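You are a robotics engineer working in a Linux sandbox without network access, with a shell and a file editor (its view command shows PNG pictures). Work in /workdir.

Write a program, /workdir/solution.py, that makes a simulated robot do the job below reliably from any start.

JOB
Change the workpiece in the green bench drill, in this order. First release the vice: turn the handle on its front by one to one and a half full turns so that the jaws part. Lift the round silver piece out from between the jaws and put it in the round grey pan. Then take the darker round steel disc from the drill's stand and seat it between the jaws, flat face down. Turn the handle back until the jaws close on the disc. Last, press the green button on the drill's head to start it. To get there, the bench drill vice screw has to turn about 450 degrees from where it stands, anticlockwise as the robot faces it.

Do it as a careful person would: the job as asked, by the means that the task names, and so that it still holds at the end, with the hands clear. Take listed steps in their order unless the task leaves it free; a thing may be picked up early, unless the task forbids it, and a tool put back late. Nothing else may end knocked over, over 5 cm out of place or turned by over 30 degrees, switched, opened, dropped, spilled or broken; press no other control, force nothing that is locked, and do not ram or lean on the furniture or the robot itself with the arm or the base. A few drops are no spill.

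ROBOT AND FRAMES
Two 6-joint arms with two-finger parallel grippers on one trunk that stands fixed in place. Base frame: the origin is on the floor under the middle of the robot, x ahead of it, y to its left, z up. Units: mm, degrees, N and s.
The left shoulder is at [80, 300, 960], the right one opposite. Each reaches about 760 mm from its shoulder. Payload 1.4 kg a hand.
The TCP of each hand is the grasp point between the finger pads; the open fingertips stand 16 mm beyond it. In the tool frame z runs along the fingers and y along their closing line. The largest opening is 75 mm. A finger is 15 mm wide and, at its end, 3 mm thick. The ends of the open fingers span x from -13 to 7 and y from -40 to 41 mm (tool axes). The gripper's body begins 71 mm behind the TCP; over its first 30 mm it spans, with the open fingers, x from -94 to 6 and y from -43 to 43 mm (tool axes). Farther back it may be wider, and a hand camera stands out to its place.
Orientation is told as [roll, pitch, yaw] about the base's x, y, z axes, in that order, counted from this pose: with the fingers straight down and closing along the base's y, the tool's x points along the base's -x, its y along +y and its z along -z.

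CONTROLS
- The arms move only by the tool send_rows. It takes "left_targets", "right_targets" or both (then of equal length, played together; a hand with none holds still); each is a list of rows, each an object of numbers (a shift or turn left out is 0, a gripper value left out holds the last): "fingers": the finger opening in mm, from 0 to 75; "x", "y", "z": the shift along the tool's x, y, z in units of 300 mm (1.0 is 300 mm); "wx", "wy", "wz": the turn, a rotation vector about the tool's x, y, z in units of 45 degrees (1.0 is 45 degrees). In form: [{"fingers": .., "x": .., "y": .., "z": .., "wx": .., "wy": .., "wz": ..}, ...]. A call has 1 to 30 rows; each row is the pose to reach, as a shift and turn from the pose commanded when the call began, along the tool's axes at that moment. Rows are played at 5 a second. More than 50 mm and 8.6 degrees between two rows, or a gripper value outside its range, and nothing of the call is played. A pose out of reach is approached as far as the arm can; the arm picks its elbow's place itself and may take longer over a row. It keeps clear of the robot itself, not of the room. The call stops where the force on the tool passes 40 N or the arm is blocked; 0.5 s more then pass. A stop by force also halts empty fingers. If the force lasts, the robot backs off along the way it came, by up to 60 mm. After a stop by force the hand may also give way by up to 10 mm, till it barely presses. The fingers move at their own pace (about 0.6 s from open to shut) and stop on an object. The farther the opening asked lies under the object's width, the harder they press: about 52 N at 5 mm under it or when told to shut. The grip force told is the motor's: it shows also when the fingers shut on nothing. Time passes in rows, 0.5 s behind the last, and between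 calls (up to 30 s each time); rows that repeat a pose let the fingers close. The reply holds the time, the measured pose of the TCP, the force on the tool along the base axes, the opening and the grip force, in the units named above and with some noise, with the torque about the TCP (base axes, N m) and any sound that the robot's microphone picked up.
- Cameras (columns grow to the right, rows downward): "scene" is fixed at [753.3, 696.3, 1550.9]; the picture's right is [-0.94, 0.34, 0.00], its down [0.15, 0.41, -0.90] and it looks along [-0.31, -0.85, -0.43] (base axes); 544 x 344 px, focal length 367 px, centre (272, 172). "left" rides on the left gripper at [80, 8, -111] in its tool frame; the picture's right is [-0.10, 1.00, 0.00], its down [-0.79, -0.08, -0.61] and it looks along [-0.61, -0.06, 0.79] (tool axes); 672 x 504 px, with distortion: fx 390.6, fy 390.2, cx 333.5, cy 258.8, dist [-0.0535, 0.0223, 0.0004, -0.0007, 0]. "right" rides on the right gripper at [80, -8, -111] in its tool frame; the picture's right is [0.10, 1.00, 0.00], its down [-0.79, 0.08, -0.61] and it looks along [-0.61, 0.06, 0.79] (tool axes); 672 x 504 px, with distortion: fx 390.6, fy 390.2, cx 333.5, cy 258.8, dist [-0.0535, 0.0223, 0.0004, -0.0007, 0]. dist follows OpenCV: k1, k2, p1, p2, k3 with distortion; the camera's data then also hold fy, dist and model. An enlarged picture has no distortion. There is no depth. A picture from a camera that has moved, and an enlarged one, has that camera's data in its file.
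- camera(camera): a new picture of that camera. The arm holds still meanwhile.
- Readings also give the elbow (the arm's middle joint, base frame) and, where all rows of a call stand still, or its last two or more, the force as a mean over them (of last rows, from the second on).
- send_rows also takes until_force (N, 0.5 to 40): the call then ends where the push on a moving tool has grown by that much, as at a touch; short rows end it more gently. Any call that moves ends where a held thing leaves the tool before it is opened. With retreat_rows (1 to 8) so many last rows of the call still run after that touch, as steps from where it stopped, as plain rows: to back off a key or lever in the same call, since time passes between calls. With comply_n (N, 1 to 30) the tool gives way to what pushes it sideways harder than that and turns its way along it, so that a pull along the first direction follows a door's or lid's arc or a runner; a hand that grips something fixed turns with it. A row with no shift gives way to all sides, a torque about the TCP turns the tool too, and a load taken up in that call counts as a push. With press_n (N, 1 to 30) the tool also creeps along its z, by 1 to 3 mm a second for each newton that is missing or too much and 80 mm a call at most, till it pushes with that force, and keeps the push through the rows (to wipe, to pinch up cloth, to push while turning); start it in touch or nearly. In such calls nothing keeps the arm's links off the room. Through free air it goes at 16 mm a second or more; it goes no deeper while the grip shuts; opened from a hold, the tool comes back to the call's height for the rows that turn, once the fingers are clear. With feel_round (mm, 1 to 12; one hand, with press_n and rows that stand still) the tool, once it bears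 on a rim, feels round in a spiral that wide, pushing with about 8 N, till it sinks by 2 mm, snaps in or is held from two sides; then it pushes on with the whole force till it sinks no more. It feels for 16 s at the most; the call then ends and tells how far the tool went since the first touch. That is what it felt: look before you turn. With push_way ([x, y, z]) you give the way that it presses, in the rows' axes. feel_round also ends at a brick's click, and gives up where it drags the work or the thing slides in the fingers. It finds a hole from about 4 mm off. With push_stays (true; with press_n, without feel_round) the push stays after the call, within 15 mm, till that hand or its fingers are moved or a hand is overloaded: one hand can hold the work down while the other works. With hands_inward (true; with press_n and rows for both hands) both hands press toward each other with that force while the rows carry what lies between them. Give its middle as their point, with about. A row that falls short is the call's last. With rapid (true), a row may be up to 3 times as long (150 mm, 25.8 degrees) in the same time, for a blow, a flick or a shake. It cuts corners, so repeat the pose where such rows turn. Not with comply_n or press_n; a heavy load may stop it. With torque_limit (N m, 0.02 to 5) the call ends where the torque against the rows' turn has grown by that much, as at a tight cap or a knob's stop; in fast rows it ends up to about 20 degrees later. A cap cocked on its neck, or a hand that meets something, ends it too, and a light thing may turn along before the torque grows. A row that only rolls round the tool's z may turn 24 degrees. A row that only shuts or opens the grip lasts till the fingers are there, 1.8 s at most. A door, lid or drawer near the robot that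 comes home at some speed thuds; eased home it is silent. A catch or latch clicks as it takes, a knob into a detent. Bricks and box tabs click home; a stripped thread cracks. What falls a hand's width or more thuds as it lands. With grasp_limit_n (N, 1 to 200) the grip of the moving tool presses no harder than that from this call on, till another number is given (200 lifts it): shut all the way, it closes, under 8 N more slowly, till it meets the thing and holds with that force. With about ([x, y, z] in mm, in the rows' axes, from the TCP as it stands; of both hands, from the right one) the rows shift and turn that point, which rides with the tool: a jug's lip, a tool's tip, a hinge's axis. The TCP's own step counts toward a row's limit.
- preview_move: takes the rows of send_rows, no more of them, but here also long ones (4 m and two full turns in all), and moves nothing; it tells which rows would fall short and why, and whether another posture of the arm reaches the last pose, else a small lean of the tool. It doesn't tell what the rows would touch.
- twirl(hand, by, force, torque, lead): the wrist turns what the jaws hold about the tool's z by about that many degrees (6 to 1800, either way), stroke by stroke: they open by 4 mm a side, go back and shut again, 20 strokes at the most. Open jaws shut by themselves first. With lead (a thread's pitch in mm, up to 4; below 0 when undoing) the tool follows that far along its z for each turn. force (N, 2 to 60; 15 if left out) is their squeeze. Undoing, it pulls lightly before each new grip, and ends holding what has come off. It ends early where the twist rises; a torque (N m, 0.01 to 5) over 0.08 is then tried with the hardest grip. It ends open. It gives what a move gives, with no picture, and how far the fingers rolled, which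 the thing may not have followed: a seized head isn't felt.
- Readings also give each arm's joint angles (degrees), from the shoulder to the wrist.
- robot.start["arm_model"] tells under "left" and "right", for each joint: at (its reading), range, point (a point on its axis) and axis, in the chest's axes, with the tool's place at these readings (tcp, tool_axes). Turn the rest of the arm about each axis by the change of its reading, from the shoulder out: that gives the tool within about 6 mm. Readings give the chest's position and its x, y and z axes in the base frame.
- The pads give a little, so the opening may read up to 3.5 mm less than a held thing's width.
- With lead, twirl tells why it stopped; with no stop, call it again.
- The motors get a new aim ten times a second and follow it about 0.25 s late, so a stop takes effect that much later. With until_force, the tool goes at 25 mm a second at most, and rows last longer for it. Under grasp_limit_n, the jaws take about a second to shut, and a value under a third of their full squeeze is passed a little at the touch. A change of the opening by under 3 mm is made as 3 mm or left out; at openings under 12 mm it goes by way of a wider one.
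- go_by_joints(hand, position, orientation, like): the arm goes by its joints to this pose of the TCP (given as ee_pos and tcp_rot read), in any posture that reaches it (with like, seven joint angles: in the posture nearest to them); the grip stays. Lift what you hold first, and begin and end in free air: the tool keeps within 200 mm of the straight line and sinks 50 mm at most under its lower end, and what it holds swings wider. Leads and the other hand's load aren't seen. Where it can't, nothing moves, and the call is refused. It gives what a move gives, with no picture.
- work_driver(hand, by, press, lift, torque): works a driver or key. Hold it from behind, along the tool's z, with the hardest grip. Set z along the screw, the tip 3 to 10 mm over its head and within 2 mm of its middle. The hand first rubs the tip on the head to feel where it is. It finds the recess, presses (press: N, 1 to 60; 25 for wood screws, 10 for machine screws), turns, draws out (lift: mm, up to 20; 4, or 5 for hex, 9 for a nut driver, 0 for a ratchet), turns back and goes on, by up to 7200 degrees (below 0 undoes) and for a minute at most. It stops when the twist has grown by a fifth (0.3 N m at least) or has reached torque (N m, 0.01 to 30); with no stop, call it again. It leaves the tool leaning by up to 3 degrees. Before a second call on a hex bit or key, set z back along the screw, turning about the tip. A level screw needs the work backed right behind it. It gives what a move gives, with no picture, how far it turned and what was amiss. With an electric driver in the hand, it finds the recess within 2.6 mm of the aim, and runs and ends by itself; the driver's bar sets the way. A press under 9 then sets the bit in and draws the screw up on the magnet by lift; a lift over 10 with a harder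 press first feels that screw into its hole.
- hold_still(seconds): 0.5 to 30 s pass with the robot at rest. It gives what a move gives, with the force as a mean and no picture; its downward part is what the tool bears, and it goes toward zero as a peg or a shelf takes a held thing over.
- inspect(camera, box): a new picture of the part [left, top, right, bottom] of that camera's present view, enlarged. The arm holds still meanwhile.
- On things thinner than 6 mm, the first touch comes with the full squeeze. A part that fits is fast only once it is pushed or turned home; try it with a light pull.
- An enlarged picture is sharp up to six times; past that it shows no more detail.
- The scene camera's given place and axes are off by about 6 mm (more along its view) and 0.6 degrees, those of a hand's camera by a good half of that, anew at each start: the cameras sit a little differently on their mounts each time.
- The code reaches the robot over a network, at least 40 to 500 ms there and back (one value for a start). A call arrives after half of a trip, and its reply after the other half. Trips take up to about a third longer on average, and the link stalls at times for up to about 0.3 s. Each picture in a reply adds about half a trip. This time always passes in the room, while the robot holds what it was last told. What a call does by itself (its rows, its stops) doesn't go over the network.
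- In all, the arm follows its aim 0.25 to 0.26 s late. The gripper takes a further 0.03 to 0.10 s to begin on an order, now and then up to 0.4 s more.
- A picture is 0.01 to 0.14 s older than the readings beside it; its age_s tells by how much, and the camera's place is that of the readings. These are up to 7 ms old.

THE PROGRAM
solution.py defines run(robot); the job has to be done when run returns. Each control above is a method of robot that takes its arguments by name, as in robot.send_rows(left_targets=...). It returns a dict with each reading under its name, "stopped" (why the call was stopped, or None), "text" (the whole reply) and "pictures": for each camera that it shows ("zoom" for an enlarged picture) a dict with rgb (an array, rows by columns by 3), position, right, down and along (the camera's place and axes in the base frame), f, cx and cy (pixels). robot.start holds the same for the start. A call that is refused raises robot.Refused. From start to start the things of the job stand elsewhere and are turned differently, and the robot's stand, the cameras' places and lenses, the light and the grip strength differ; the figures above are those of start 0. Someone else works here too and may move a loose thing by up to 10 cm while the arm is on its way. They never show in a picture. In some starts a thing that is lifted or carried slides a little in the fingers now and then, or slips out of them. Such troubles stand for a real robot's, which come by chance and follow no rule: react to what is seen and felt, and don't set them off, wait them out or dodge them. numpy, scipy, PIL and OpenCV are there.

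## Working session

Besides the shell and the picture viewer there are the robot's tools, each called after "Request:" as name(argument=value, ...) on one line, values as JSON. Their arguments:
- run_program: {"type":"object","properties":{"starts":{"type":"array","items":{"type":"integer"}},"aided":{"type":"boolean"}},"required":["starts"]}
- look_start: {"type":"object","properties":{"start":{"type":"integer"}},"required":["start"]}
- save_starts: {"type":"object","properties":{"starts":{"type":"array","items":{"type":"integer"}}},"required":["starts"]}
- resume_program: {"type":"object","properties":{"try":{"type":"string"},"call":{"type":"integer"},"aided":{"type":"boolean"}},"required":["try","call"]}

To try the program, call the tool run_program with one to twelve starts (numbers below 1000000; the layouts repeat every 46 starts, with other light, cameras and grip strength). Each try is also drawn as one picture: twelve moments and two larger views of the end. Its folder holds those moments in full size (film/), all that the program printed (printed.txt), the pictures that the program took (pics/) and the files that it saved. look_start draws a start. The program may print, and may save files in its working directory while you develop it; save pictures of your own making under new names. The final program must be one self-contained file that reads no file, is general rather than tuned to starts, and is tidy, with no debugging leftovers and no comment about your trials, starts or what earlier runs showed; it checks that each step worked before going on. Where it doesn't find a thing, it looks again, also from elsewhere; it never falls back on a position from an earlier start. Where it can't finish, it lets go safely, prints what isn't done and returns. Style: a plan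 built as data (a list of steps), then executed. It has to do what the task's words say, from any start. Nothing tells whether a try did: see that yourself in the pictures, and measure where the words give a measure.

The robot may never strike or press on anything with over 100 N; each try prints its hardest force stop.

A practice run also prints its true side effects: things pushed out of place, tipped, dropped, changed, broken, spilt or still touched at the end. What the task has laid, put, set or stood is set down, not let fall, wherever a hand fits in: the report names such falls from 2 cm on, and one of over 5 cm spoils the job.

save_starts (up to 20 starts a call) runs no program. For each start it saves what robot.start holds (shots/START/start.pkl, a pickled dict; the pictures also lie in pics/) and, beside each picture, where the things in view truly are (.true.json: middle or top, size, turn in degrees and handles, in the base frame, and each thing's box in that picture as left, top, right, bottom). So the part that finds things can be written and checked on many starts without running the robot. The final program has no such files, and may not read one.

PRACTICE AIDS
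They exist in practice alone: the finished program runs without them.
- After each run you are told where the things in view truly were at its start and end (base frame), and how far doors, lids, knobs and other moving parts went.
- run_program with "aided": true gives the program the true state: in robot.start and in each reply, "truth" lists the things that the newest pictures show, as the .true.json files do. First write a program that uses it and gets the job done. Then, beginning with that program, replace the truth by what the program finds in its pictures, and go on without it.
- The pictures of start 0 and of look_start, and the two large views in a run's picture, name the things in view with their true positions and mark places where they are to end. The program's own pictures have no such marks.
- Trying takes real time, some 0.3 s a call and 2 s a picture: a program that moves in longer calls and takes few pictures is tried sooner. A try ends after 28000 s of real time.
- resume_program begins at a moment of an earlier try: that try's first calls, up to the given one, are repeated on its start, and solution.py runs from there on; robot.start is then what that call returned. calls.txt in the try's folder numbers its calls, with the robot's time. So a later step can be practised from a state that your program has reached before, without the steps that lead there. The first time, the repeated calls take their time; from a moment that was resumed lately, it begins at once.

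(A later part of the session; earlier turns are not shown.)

```bash
cd /workdir && sed -n 1480,1980p solution.py
```

```text
        for part in np.array_split(steps, int(abs(degrees) // 30) + 1):
            arm.trace([peg_grip(start + step, tilt, roll + step) for step in part])
            bench.crank = self.crank_in_hand(arm) - offset
            stalled = abs(start + part[-1] - bench.crank) > 20
            if stalled:
                break
        self.leave_crank(arm)
        return stalled

    def leave_crank(self, arm):
        arm.relax()
        arm.fingers(OPEN_FOR_PEG)
        arm.glide([drawn_back(arm.tool(), 60)], STEADY)
        self.bench.measure_crank(self.look(arm), 40)

    def open_vice(self, least, most):
        """Turn the handle anticlockwise until it is between so many degrees from where it stood."""
        while self.bench.turned() < least:
            if self.stroke((least + most) / 2 - self.bench.turned()):
                raise Setback('the handle does not turn')

    def close_vice(self):
        """Turn the handle clockwise until the jaws stop it, which has to be at the width of the disc."""
        while self.bench.gap() > DIAMETER - 2.5:
            if self.stroke(-200):
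                break
        if abs(self.bench.gap() - DIAMETER) > 2:
            raise Setback('the jaws did not stop at the disc')

    def gauge(self, arm, name, opening):
        """A measure of the room that the arm has in a posture, aside from a piece. Fingertips need less of it."""
        obstacles, hand = self.obstacles(arm, {name}), hand_spheres(opening, arm.camera)

        def room(joints):
            spheres = arm.spheres(joints, hand)
            fine = spheres[:, 3] < 5
            return min(obstacles.clearance(spheres[~fine], 23) - 3, 3 * obstacles.clearance(spheres[fine], 6) + 3)
        return room

    def approaches(self, arm, name, grip, place, sides=ALL_SIDES, opening=OPEN_FOR_PIECE):
        """Options (merit, arm, place, (azimuth, back, up)) for reaching a piece at a place with a grip."""
        room, near, far = self.gauge(arm, name, opening), self.obstacles(arm, {name}), self.obstacles(arm, clutter=True)
        load, (spare, least) = load_spheres(name, grip, 6), (1.5, -2) if arm.held else (4, 0)
        hand = np.r_[hand_spheres(opening, arm.camera), load]
        for drawback, azimuth in sides:
            _, over, there = way_in(grip, place, azimuth, 0, 0)
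            postures = arm.postures([there, over], spare)
            inner = min(map(room, postures)) if postures else least
            for back, up in ((70, 4), (110, 4), (110, 35), (150, 20), (45, 45)) if inner > least else ():
                waiting = way_in(grip, place, azimuth, back, up)[0]
                outer = arm.postures(between(over, waiting, 25, 10), spare)
                if outer:
                    loads = [arm.spheres(joints, load)[:len(load)] for joints in outer]
                    passage = min(*map(room, outer), 3 * near.clearance(np.concatenate(loads), 7))
                    aloft = far.clearance(arm.spheres(outer[-1], hand), 20)
                    seen = carry(arm.mount @ inverse(waiting), place + PIECE_HEIGHT[name] * Z)
                    framed = np.clip(30 + np.degrees(np.arctan2(seen[1], seen[2])), 0, 10)
                    if min(passage, aloft) > least:
                        leeway = min(map(arm.leeway, postures + outer))
                        merit = min(inner, passage, 2 * leeway) + aloft / 4 + min(leeway, 25) / 3 + framed - back / 60
                        yield merit - drawback, arm, place, (azimuth, back, up)

    def placings(self, arm, name, grip, spots):
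        for drawback, spot in spots:
            for merit, *rest in self.approaches(arm, name, grip, spot):
                yield merit - drawback, *rest

    def transfers(self, name, place, spots):
        """Options (merit, arm, grip, route) for taking a piece at a place so as to stand it at one of the spots."""
        sites = {site_of(spot) for _, spot in spots} | {site_of(place)}
        for arm, (drawback, grip) in itertools.product(self.arms, piece_grips(name, sites)):
            take = best(self.approaches(arm, name, grip, place))
            put = take and best(self.placings(arm, name, grip, spots))
            if put:
                yield min(take[0], put[0]) + (take[0] + put[0]) / 10 - drawback, arm, grip, take[3]

    def open_spots(self, name):
        """Spots on the stand with room for a piece, around them and above: [(drawback, place)]."""
        things = Obstacles(self.bench.solids({name, 'stand'}))
        for spot in carry(STAND_POSE, grid(np.arange(-335, -100, 45), np.arange(-170, 171, 48), [STAND_TOP])):
            space = things.clearance(beads(spot + 20 * Z, spot + 150 * Z, 0, 5), 80)
            if space > 45:
                yield (80 - space) / 4, spot

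    def stages(self, name, candidates, spots, least=-np.inf):
        """Up to three of the candidate spots, from which a piece can be taken on to one of the given spots."""
        rated = ((drawback, stage, top_merit(self.transfers(name, stage, spots)))
                 for drawback, stage in sorted(candidates, key=lambda candidate: candidate[0]))
        fit = ((drawback + max(0, 35 - onward), stage) for drawback, stage, onward in rated if onward > least)
        return list(itertools.islice(fit, 3))

    def shoves(self, arm, name, place):
        """Ways (drawback, from, to, end) of pushing a standing piece with the edge or tip of the shut fingers."""
        things = self.obstacles(arm, {name, 'stand', 'base'} if place[2] == BASE_TOP else {name, 'stand'})
        for azimuth, roll, (bearing, length) in itertools.product(range(-165, 181, 15), (90, -90), SHOVES):
            ahead, edge = turn(azimuth * Z) @ X, bearing == 90
            way = turn(bearing * np.cross(ahead, tool_axes(azimuth, 0, roll)[:, 0])) @ ahead
            start, end = place + 12 * edge * ahead + 7 * Z - (PIECE_RADIUS + 9) * way, place + length * way
            inside = (abs(carry(inverse(STAND_POSE), end)[:2]) < STAND_HALF - 45).all()
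            if inside and things.clearance(beads(place + 10 * way + 10 * Z, end + 10 * Z, PIECE_RADIUS, 4)) > 4:
                for axes in (tool_axes(azimuth, tilt, roll) for tilt in (30, 40, 50, 56, 62, 70)):
                    beside = pose(axes, start - axes @ (FINGERTIP.mean(0) + 6 * np.sign(bearing) * X))
                    yield 0 if edge else 10, beside, shift((length + 9) * way) @ beside, end

    def pushes(self, arm, name, place):
        """Options (merit, arm, poses, end) for getting a piece from a place to stand more in the open."""
        room, things = self.gauge(arm, name, 0.0), self.obstacles(arm, {name, 'stand', 'base'})
        for drawback, beside, pushed, end in self.shoves(arm, name, place):
            postures = arm.postures([beside], spare=4)
            if postures and room(postures[0]) > 0:
                eased = shift(8 * unit(beside[:3, 3] - pushed[:3, 3])) @ pushed
                poses = [drawn_back(beside, 120), beside, pushed, drawn_back(eased, 120)]
                postures = arm.postures(poses[:1] + through(poses, 25, 10), spare=4)
                merit = postures and min(min(room(joints), 2 * arm.leeway(joints)) for joints in postures)
                if postures and merit > 0:
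                    openness = things.clearance(beads(end + 30 * Z, end + 150 * Z, 0, 5), 70)
                    yield merit - drawback + openness / 4, arm, poses, end

    def useful_pushes(self, name, spots, least):
        """The first of the fewest pushes after which a piece can be taken to one of the spots with some merit."""
        visited, frontier, found = [self.bench.places[name]], [(self.bench.places[name], None)], []
        while frontier and not found and len(visited) < 40:
            starts, frontier = frontier, []
            for place, earlier in starts:
                options = [option for arm in self.arms for option in self.pushes(arm, name, place)]
                for merit, arm, poses, end in sorted(options, key=lambda option: -option[0]):
                    if np.linalg.norm(visited - end, axis=1).min() > 20:
                        first, onward = earlier or (merit, arm, poses, end), top_merit(self.transfers(name, end, spots))
                        visited.append(end)
                        frontier.append((end, first))
                        if onward > least:
                            found.append((min(merit, first[0]) + min(onward, 2 * FAIR), *first[1:]))
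        return found

    def push(self, name, arm, poses, end):
        """Push a piece that cannot be gripped well as it is, so that it stands at the end."""
        place = self.bench.places[name]
        self.reach(arm, poses[0], 0.0)
        self.recognise(self.look(arm), name)
        waiting, beside, pushed, clear = (shift(self.bench.places[name] - place) @ tool for tool in poses)
        arm.settle(waiting, ROUGHLY)
        self.way_out = [waiting]
        arm.glide([drawn_back(beside, 30)], STEADY)
        arm.settle(drawn_back(beside, 30), (2.0, 2.0, 3.5))
        arm.glide([beside], STEADY)
        arm.settle(beside, (2.5, 2.5, 2.5))
        arm.glide([pushed], GENTLE)
        self.bench.places[name] = self.bench.places[name] + end - place
        self.way_out = [clear @ shift(120 * Z), clear]
        self.back_out()

    def pick(self, arm, name, grip, route, width=DIAMETER):
        """Take a piece where it has a width, and lift it clear."""
        bench = self.bench
        self.reach(arm, way_in(grip, bench.places[name], *route)[0], width + PLAY)
        self.recognise(self.look(arm), name)
        waiting, over, there = way_in(grip, bench.places[name], *route)
        arm.settle(waiting, ROUGHLY)
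        self.way_out = [over, waiting]
        self.steer(arm, over, STEADY)
        self.look(arm)
        arm.settle(over, (2.0, 2.0, 6.0))
        arm.glide([there], STEADY)
        arm.settle(there, CLOSELY)
        if site_of(bench.places[name]) == 'jaws':
            arm.slide((JAW_TOP - 9 - tip_height(arm.tool())) * Z)
        self.sideways, self.fumbles = bench.headings[name] is not None, 0
        if not -5 < arm.fingers(0.0) - width < 3 + 4 * self.sideways:
            raise Setback(f'the fingers missed the {name}')
        piece = inverse(arm.tool()) @ shift(bench.places.pop(name)) @ squared(name, route[0], width, self.sideways)
        self.grip = inverse(shift(-carry(piece, PIECES[name].centre) * Y) @ piece)
        arm.held, arm.weight = PIECES[name].moved(inverse(self.grip)), PIECE_WEIGHT[name]
        arm.glide([shift(SKIM * Z) @ over], GENTLE)
        arm.settle(shift(SKIM * Z) @ over, (4.0, 4.0, 5.0))
        self.way_out = [waiting]

    def examine(self, arm):
        """Look, and see if the piece has slid down in the fingers, by a little or nearly out of them."""
        sight, held, down = self.look(arm), arm.held, -arm.tool()[2, :3]
        sliding, depth = np.r_[3.5 * down, 0, 0, 0], (FINGERTIP @ down).max() - (held.points @ down).min()
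        spread = np.diag(np.square([0.9, 0.7, 0.9, 0.7, 2.0, 0.7])) + np.outer(sliding, sliding)
        motions = [(0.2, np.eye(4))]
        for drawback, slid in ((0, 0), (0.03, max(0, depth - 6))):
            centre = shift(held.centre + slid * down)
            fit = lock_on(sight.view, [held.moved(arm.mount @ shift(slid * down))], sight.blockers,
                          lambda solid: solid.name == held.name, spread, self.random, arm.mount @ centre)
            if -4 < slid + fit.values[:3] @ down < depth + 2:
                motions.append((fit.support - drawback, centre @ nudge(fit.values) @ shift(-held.centre)))
        self.grip = self.grip @ inverse(best(motions)[1])
        arm.held = PIECES[held.name].moved(inverse(self.grip))
        return sight

    def passable(self, arm, corners, wary=False):
        """Tells if the tool and what it holds can go straight from pose to pose; if wary, with more room."""
        postures = arm.postures(through(corners, 12, 5), spare=2)
        if not postures or min(map(arm.leeway, postures)) < 2:
            return False
        room, things = self.gauge(arm, None, arm.opening), self.obstacles(arm)
        load = arm.held and load_spheres(arm.held.name, self.grip)
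        needed = min(9, room(postures[0]) - 1, max(1, room(postures[-1]) - 1))
        for number, joints in enumerate(postures):
            extra = wary * min(number, len(postures) - 1 - number)
            if arm.held and things.clearance(arm.spheres(joints, load)[:len(load)]) < min(7 + extra, 11):
                return False
            if room(joints) < min(needed + 2 * extra, 17):
                return False
        return True

    def detours(self, arm, start, end, top):
        """Ways for the laden tool that change height where a fall would do clearly less harm; best first."""
        (low, high), foot = sorted((start, end), key=lambda tool: tool[2, 3]), inverse(self.grip)[:3, 3]
        bottom = low[2, 3] + max(0, RIMS[PAN_FLOOR] + 14 - carry(low, foot)[2])
        things, hand = self.obstacles(arm), arm.hand()

        def harm(corners):
            feet = [carry(corner, foot) for corner in corners]
            legs = [np.linspace(a, b, round(np.linalg.norm(b - a) / 10), False) for a, b in zip(feet, feet[1:])]
            return self.bench.hazards(np.concatenate(legs)).sum()

        ways, direct = [], harm([low, at_height(low, top), at_height(high, top)])
        for offset in grid(np.arange(-210, 211, 30), np.arange(-210, 211, 30), [0]):
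            shaft = [shift(offset) @ at_height(low, height) for height in (bottom, top)]
            postures = arm.postures(shaft, spare=5)
            if postures and all(things.clearance(arm.spheres(joints, hand), 20) > 16 for joints in postures):
                corners = [low, at_height(low, bottom), *shaft, at_height(high, top), high]
                ways.append((harm(corners), corners if low is start else corners[::-1]))
        return [corners for risk, corners in sorted(ways, key=lambda way: way[0]) if risk < 0.8 * direct]

    def convey(self, arm, ends, looks=0):
        """Carry the piece upright and no higher than need be to the first of the ends that can be reached so,
        or else by any free way to the last. Tells to which."""
        self.active = arm
        for backing in (False, True):
            if backing:
                self.back_out()
            start = arm.chain(arm.goal)[0]
            for end in ends:
                top = max(start[2, 3], end[2, 3] + SKIM)
                direct = [start, at_height(start, top), at_height(end, top), end]
                detours = self.detours(arm, start, end, top) if abs(start[2, 3] - end[2, 3]) > 70 else []
                for corners in detours + [direct]:
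                    if self.passable(arm, corners, corners is not direct):
                        self.way_out = []
                        for corner in corners:
                            if len(between(arm.chain(arm.goal)[0], corner, 1, 1)) > 1:
                                self.steer(arm, corner, LADEN, looks)
                        return end
        self.reach(arm, ends[-1])
        return ends[-1]

    def put(self, arm, spots):
        """Stand the piece in the hand at one of the spots, and let go."""
        bench, name = self.bench, arm.held.name
        azimuth = angle_about(Z, X, (arm.tool() @ inverse(self.grip))[:3, 0])
        _, spot, route = self.choose(((merit - abs(wrap(route[0] - azimuth)) / 12, arm, spot, route)
                                      for merit, _, spot, route in self.placings(arm, name, self.grip, spots)),
                                     f'the {name} cannot be put down')
        (waiting, over, _), site = way_in(self.grip, spot, *route), site_of(spot)
        nearest = shift(SLIDE * Z) @ waiting if site == 'pan' else over
        if self.convey(arm, [nearest, waiting], 5 if site == 'jaws' else 0) is not over:
            sight = self.examine(arm)
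            if site == 'pan':
                pan = bench.places['pan']
                self.recognise(sight, 'pan')
                spot = spot + bench.places['pan'] - pan
            waiting, over, _ = way_in(self.grip, spot, *route)
            arm.settle(waiting, ROUGHLY)
            self.way_out = [waiting]
            self.steer(arm, over, STEADY)
        self.way_out = [over, waiting]
        self.examine(arm)
        there = pose(turn(route[0] * Z), spot) @ self.grip
        ready = shift(((JAW_TOP - SEAT) * (site == 'jaws') + 7) * Z) @ there
        arm.glide([ready], GENTLE)
        arm.settle(ready, (2.5, 2.5, 3.5))
        if site == 'jaws':
            self.look(arm)
            arm.settle(ready, (1.0, 2.5, 3.5))
        lowest = JAW_TOP if site == 'jaws' else tip_height(there)
        arm.slide((lowest - 3 - tip_height(arm.tool())) * Z)
        arm.weight = 0.0
        arm.slide(-5 * Z)
        if tip_height(arm.tool()) > lowest + (5 if site == 'jaws' else 12):
            arm.weight = PIECE_WEIGHT[name]
            raise Setback(f'the {name} does not go down')
        arm.fingers(arm.opening + 3.3 if site == 'jaws' else OPEN_FOR_PIECE)
        arm.held, self.fallen = None, False
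        bench.note(name, spot)
        self.back_out()

    def leanings(self, arm, name, grip):
        """Options (merit, arm, poses, spot) for leaning a piece on the open stand so that it settles on its face."""
        room, spots = self.gauge(arm, name, OPEN_FOR_PIECE), list(self.open_spots(name))
        piece = PIECES[name].moved(inverse(grip))
        for azimuth, tilt, roll in grid(np.arange(-165, 181, 15), (45, 52, 30, 10), (90, -90, 0, 45, -45, 135, -135)):
            axes = tool_axes(azimuth, tilt, roll)
            upright = abs(axes[2] @ grip[2, :3])
            for drawback, spot in spots if upright > 0.7 else ():
                poses = way_past(piece, pose(axes, spot - axes @ piece.centre))
                postures = arm.postures(poses, spare=5)
                merit = postures and min(min(room(joints), 2 * arm.leeway(joints)) for joints in postures)
                if postures and merit > 0:
                    yield merit - drawback + 20 * upright, arm, poses, spot

    def rescues(self, name):
        """Options (merit, arm, grip, route, width) for taking a piece that lies, by its faces or by its rim."""
        place, heading = self.bench.places[name], self.bench.headings[name]
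        ways = (PIECE_HEIGHT[name], 90), (DIAMETER, 0)
        for arm, (width, quarter), tilt in itertools.product(self.arms, ways, (0, 15, 30, 42, 52, 62, 75)):
            grip = piece_grip(tilt, 14, 9.0)
            sides = [(abs(skew) / 3, heading + quarter + half + skew)
                     for half, skew in grid((0, 180), (0, -10, 10, -20, 20))]
            take = best(self.approaches(arm, name, grip, place, sides, width + PLAY))
            if take and any(self.leanings(arm, name, inverse(squared(name, 0, width, True)) @ grip)):
                yield take[0], arm, grip, take[3], width

    def lean(self, arm):
        """Lean the piece in the hand on the stand, and draw the fingers out so that it settles on its face."""
        name = arm.held.name
        options = self.leanings(arm, name, self.grip)
        _, (waiting, there, out, clear), spot = self.choose(options, f'the {name} cannot be put down')
        self.convey(arm, [waiting])
        self.look(arm)
        self.way_out = [waiting]
        ready = shift((SLIDE + 10) * Z) @ there
        arm.glide([ready], STEADY)
        arm.settle(ready, ROUGHLY)
        arm.weight = 0.0
        arm.slide(-(SLIDE + 11) * Z)
        if tip_height(arm.tool()) > tip_height(there) + 6:
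            arm.relax()
        arm.fingers(arm.opening + 14)
        arm.held = None
        self.bench.note(name, spot)
        arm.glide([out], GENTLE)
        self.way_out = [clear]
        self.back_out()

    def advance(self, name, site):
        """Make one move that brings a piece nearer to a site. Tells if there was one."""
        bench = self.bench
        place, lying, spots = bench.places[name], bench.headings[name] is not None, bench.spots(site)
        options = list(self.rescues(name) if lying else self.transfers(name, place, spots))
        if not options and not lying:
            spots = self.stages(name, bench.spots('deck'), spots)
            options = list(self.transfers(name, place, spots))
        pushes = []
        if site_of(place) == 'stand' and not lying and top_merit(options) < FAIR:
            others = [(drawback + np.linalg.norm(spot - place) / 30, spot) for drawback, spot in self.open_spots(name)]
            spots = spots + self.stages(name, others, spots, FAIR + 5)
            options = list(self.transfers(name, place, spots))
            if top_merit(options) < FAIR:
                pushes = self.useful_pushes(name, spots, top_merit(options) + 5 - 3 * self.setbacks)
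        if pushes:
            self.push(name, *self.choose(pushes))
        elif options:
            arm, *grasp = self.choose(options)
            self.pick(arm, name, *grasp)
            if lying:
                self.lean(arm)
            else:
                self.put(arm, spots)
        return bool(pushes or options)

    def bring(self, name, site):
        """Bring a piece to a site. The jaws are reached with a level hand and the stand with a steep one,
        so on the way the piece is stood on the vice's back and taken anew.
        One that has fallen into the pan is, if the fingers fit in, lifted and set down properly."""
        bench = self.bench
        for arm in self.arms:
            if arm.held:
                self.put_somewhere(arm, site)
        for _ in range(8):
            if name not in bench.places or site == 'pan' and site_of(bench.places[name]) != 'pan':
                self.locate('pan')
            self.locate(name)
            arrived = site_of(bench.places[name]) == site
            if arrived and bench.headings[name] is None and (site == 'jaws' or not self.fallen):
                return
            if arrived and self.setbacks > 4 or not self.advance(name, site):
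                if arrived:
                    return
                raise Setback(f'the {name} is out of reach')
        raise Setback(f'the {name} does not stay where it is put')

    def put_somewhere(self, arm, site):
        """Put the held piece down: at a site, else on the vice's back, or if that keeps failing on the stand."""
        self.fumbles += 1
        if not self.sideways and self.fumbles < 3:
            if site == 'pan':
                self.locate('pan')
            for spots in map(self.bench.spots, (site, 'deck')):
                if any(self.placings(arm, arm.held.name, self.grip, spots)):
                    return self.put(arm, spots)
        self.lean(arm)

    def presses(self, arm):
        """Options (merit, arm, tool) with the shut fingertips on the start button."""
        obstacles, hand = self.obstacles(arm), hand_spheres(0.0, arm.camera)
        for azimuth, tilt, roll in grid((0, -15, 15, -30, 30), (90, 100, 110, 120), (0, -45, 45)):
            axes = tool_axes(azimuth, tilt, roll)
            tool = pose(axes, BUTTON - axes @ FINGERTIP.mean(0))
            postures = arm.postures([shift(along * X) @ tool for along in (-75, -15, 6)], spare=2)
            room = postures and obstacles.clearance(arm.spheres(postures[1], hand))
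            if postures and room > 8:
                lamp = carry(inverse(shift(-75 * X) @ tool), lathe(LAMP, X, [(0, 12)], 8))
                hidden = np.mean(cast(hand_solids(0.0), arm.camera, unit(lamp - arm.camera))[0] >= 0)
                merit = min(room, 12) + min(arm.leeway(postures[2]), 36) / 2 + 60 * axes[0, 2]
                yield merit - abs(roll) / 20 - 60 * hidden, arm, tool

    def running(self, sight):
        """Tells if the pilot lamp on the drill's head shines."""
        pixels = sight.view.project(carry(sight.to_camera, lathe(LAMP, X, [(0, 1.0), (0, 2.5), (0, 4.0)], 8)))
        return np.mean(sample(sight.view.rgb, pixels[None]).min(2) > 170) > 0.3

    def press_start(self):
        """Press the green button until it clicks, and see that the lamp is on."""
        options = [option for arm in self.arms for option in self.presses(arm)]
        arm, tool = self.choose(options, 'the start button is out of reach')
        waiting = shift(-75 * X) @ tool
        self.reach(arm, waiting, 0.0)
        if self.running(self.look(arm)):
            return
        arm.settle(waiting, ROUGHLY)
        self.way_out = [waiting]
        arm.glide([shift(-14 * X) @ tool], STEADY)
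        self.look(arm)
        arm.settle(shift(-8 * X) @ tool, (3.0, 2.0, 2.5))
        arm.glide([shift(2 * X) @ tool], GENTLE)
        for force in range(2, 32, 2):
            astray = np.abs(arm.tool()[:3, 3] - tool[:3, 3]).max() > 11
            if astray or 'click' in str(arm.reply.get('heard')):
                break
            arm.follow([arm.goal], push=force * X)
        self.back_out()
        if not self.running(self.look(arm)):
            raise Setback('the drill has not started')

    def recover(self):
        """After a setback: let go of anything but a piece that is safely held, and get back into the open."""
        arm = self.active
        if arm is None:
            return
        arm.send([{}])
        if arm.held and arm.opening < (15 if self.sideways else 30):
            arm.held, arm.weight, self.fallen, self.lost_at = None, 0.0, True, arm.tool()[:3, 3]
            away = shift(6 * Z) @ drawn_back(arm.tool(), 60)
            self.way_out = self.way_out or [away] * self.passable(arm, [arm.tool(), away])
        if not arm.held and np.linalg.norm(carry(arm.tool(), PEG_IN_HAND) - HUB) < 65:
            self.way_out = []
            self.leave_crank(arm)
        elif not arm.held and self.way_out and arm.opening < OPEN_FOR_PIECE - 3 and arm.tool()[2, 3] < BUTTON[2] - 100:
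            arm.fingers(OPEN_FOR_PIECE)
        self.back_out()

    def give_up(self):
        """Put down what the hand holds, and draw the arms back."""
        for arm in self.arms:
            if arm.held:
                self.put_somewhere(arm, 'deck')
        self.rest()


# ---------------------------------------------------------------- the plan

ATTEMPTS = 9
PLAN = [
    ('find the drill and the things around it', Worker.survey, ()),
    ('release the vice', Worker.open_vice, (425, 475)),
    ('put the silver piece in the pan', Worker.bring, ('silver piece', 'pan')),
    ('seat the steel disc between the jaws', Worker.bring, ('steel disc', 'jaws')),
    ('close the jaws on the disc', Worker.close_vice, ()),
    ('start the drill', Worker.press_start, ()),
    ('draw the hands back', Worker.rest, ()),
]


def attempt(worker, step, arguments):
    """Try a step until it has worked. Tells if it did."""
    worker.setbacks = 0
    for _ in range(ATTEMPTS):
        try:
            if worker.setbacks:
                worker.recover()
            step(worker, *arguments)
            return True
        except Setback as setback:
            print('setback:', setback)
            worker.setbacks += 1
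    return False


def run(robot):
    worker = Worker(robot)
    for number, (what, step, arguments) in enumerate(PLAN):
        if not attempt(worker, step, arguments):
            worker.setbacks = 0
            attempt(worker, Worker.give_up, ())
            print('not done:', '; '.join(entry[0] for entry in PLAN[number:]))
            return
        print('done:', what)
```

```bash
cd /workdir && for d in runs/03[1-4]_start*; do s=$(grep -E 'setback|not done' $d/printed.txt | cut -c1-110 | sort | uniq -c | tr -s ' ' | tr '\n' ';'); [ -n "$s" ] && echo "$d $s"; done; ls -d runs/03[1-4]_start* | wc -l; grep -nE "open\(|pickle|truth|imwrite|\.save\(" solution.py; md5sum solution.py dev/final_a.py
```

```text
runs/031_start230  1 setback: the right arm was stopped: stopped in row 5 (right hand): the held thing left the tool; the commanded;
runs/031_start249  1 setback: the fingers missed the steel disc;
runs/031_start257  1 setback: the right arm was stopped: stopped in row 3 (right hand): the held thing left the tool; the commanded;
runs/031_start264  1 setback: the fingers missed the steel disc;
runs/032_start240  1 setback: the fingers missed the steel disc; 1 setback: the left arm was stopped: stopped in row 1 (left hand): the held thing left the tool; the commanded p; 1 setback: the right arm was stopped: stopped in row 1 (right hand): the held thing left the tool; the commanded;
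runs/032_start243  1 setback: the fingers missed the steel disc;
runs/032_start245  1 setback: the right arm was stopped: stopped in row 13 (right hand): the held thing left the tool; the commande;
runs/033_start250  1 setback: the fingers missed the steel disc;
runs/033_start251  1 setback: the fingers missed the steel disc;
runs/033_start254  1 not done: put the silver piece in the pan; seat the steel disc between the jaws; close the jaws on the disc; s; 1 setback: the right arm was stopped: stopped in row 11 (right hand): the held thing left the tool; the commande; 1 setback: the right arm was stopped: stopped in row 9 (right hand): the held thing left the tool; the commanded; 7 setback: the silver piece is nowhere to be seen;
runs/033_start255  1 setback: the right arm was stopped: stopped in row 3 (right hand): the held thing left the tool; the commanded; 1 setback: the right arm was stopped: stopped in row 4 (right hand): the held thing left the tool; the commanded;
runs/033_start256  1 setback: the fingers missed the steel disc; 1 setback: the right arm was stopped: stopped in row 9 (right hand): the held thing left the tool; the commanded;
runs/034_start267  1 setback: the fingers missed the steel disc;
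runs/034_start275  1 setback: the fingers missed the silver piece;
46
9a664dfde05dba528d421fefae86bafb  solution.py
9a664dfde05dba528d421fefae86bafb  dev/final_a.py
```

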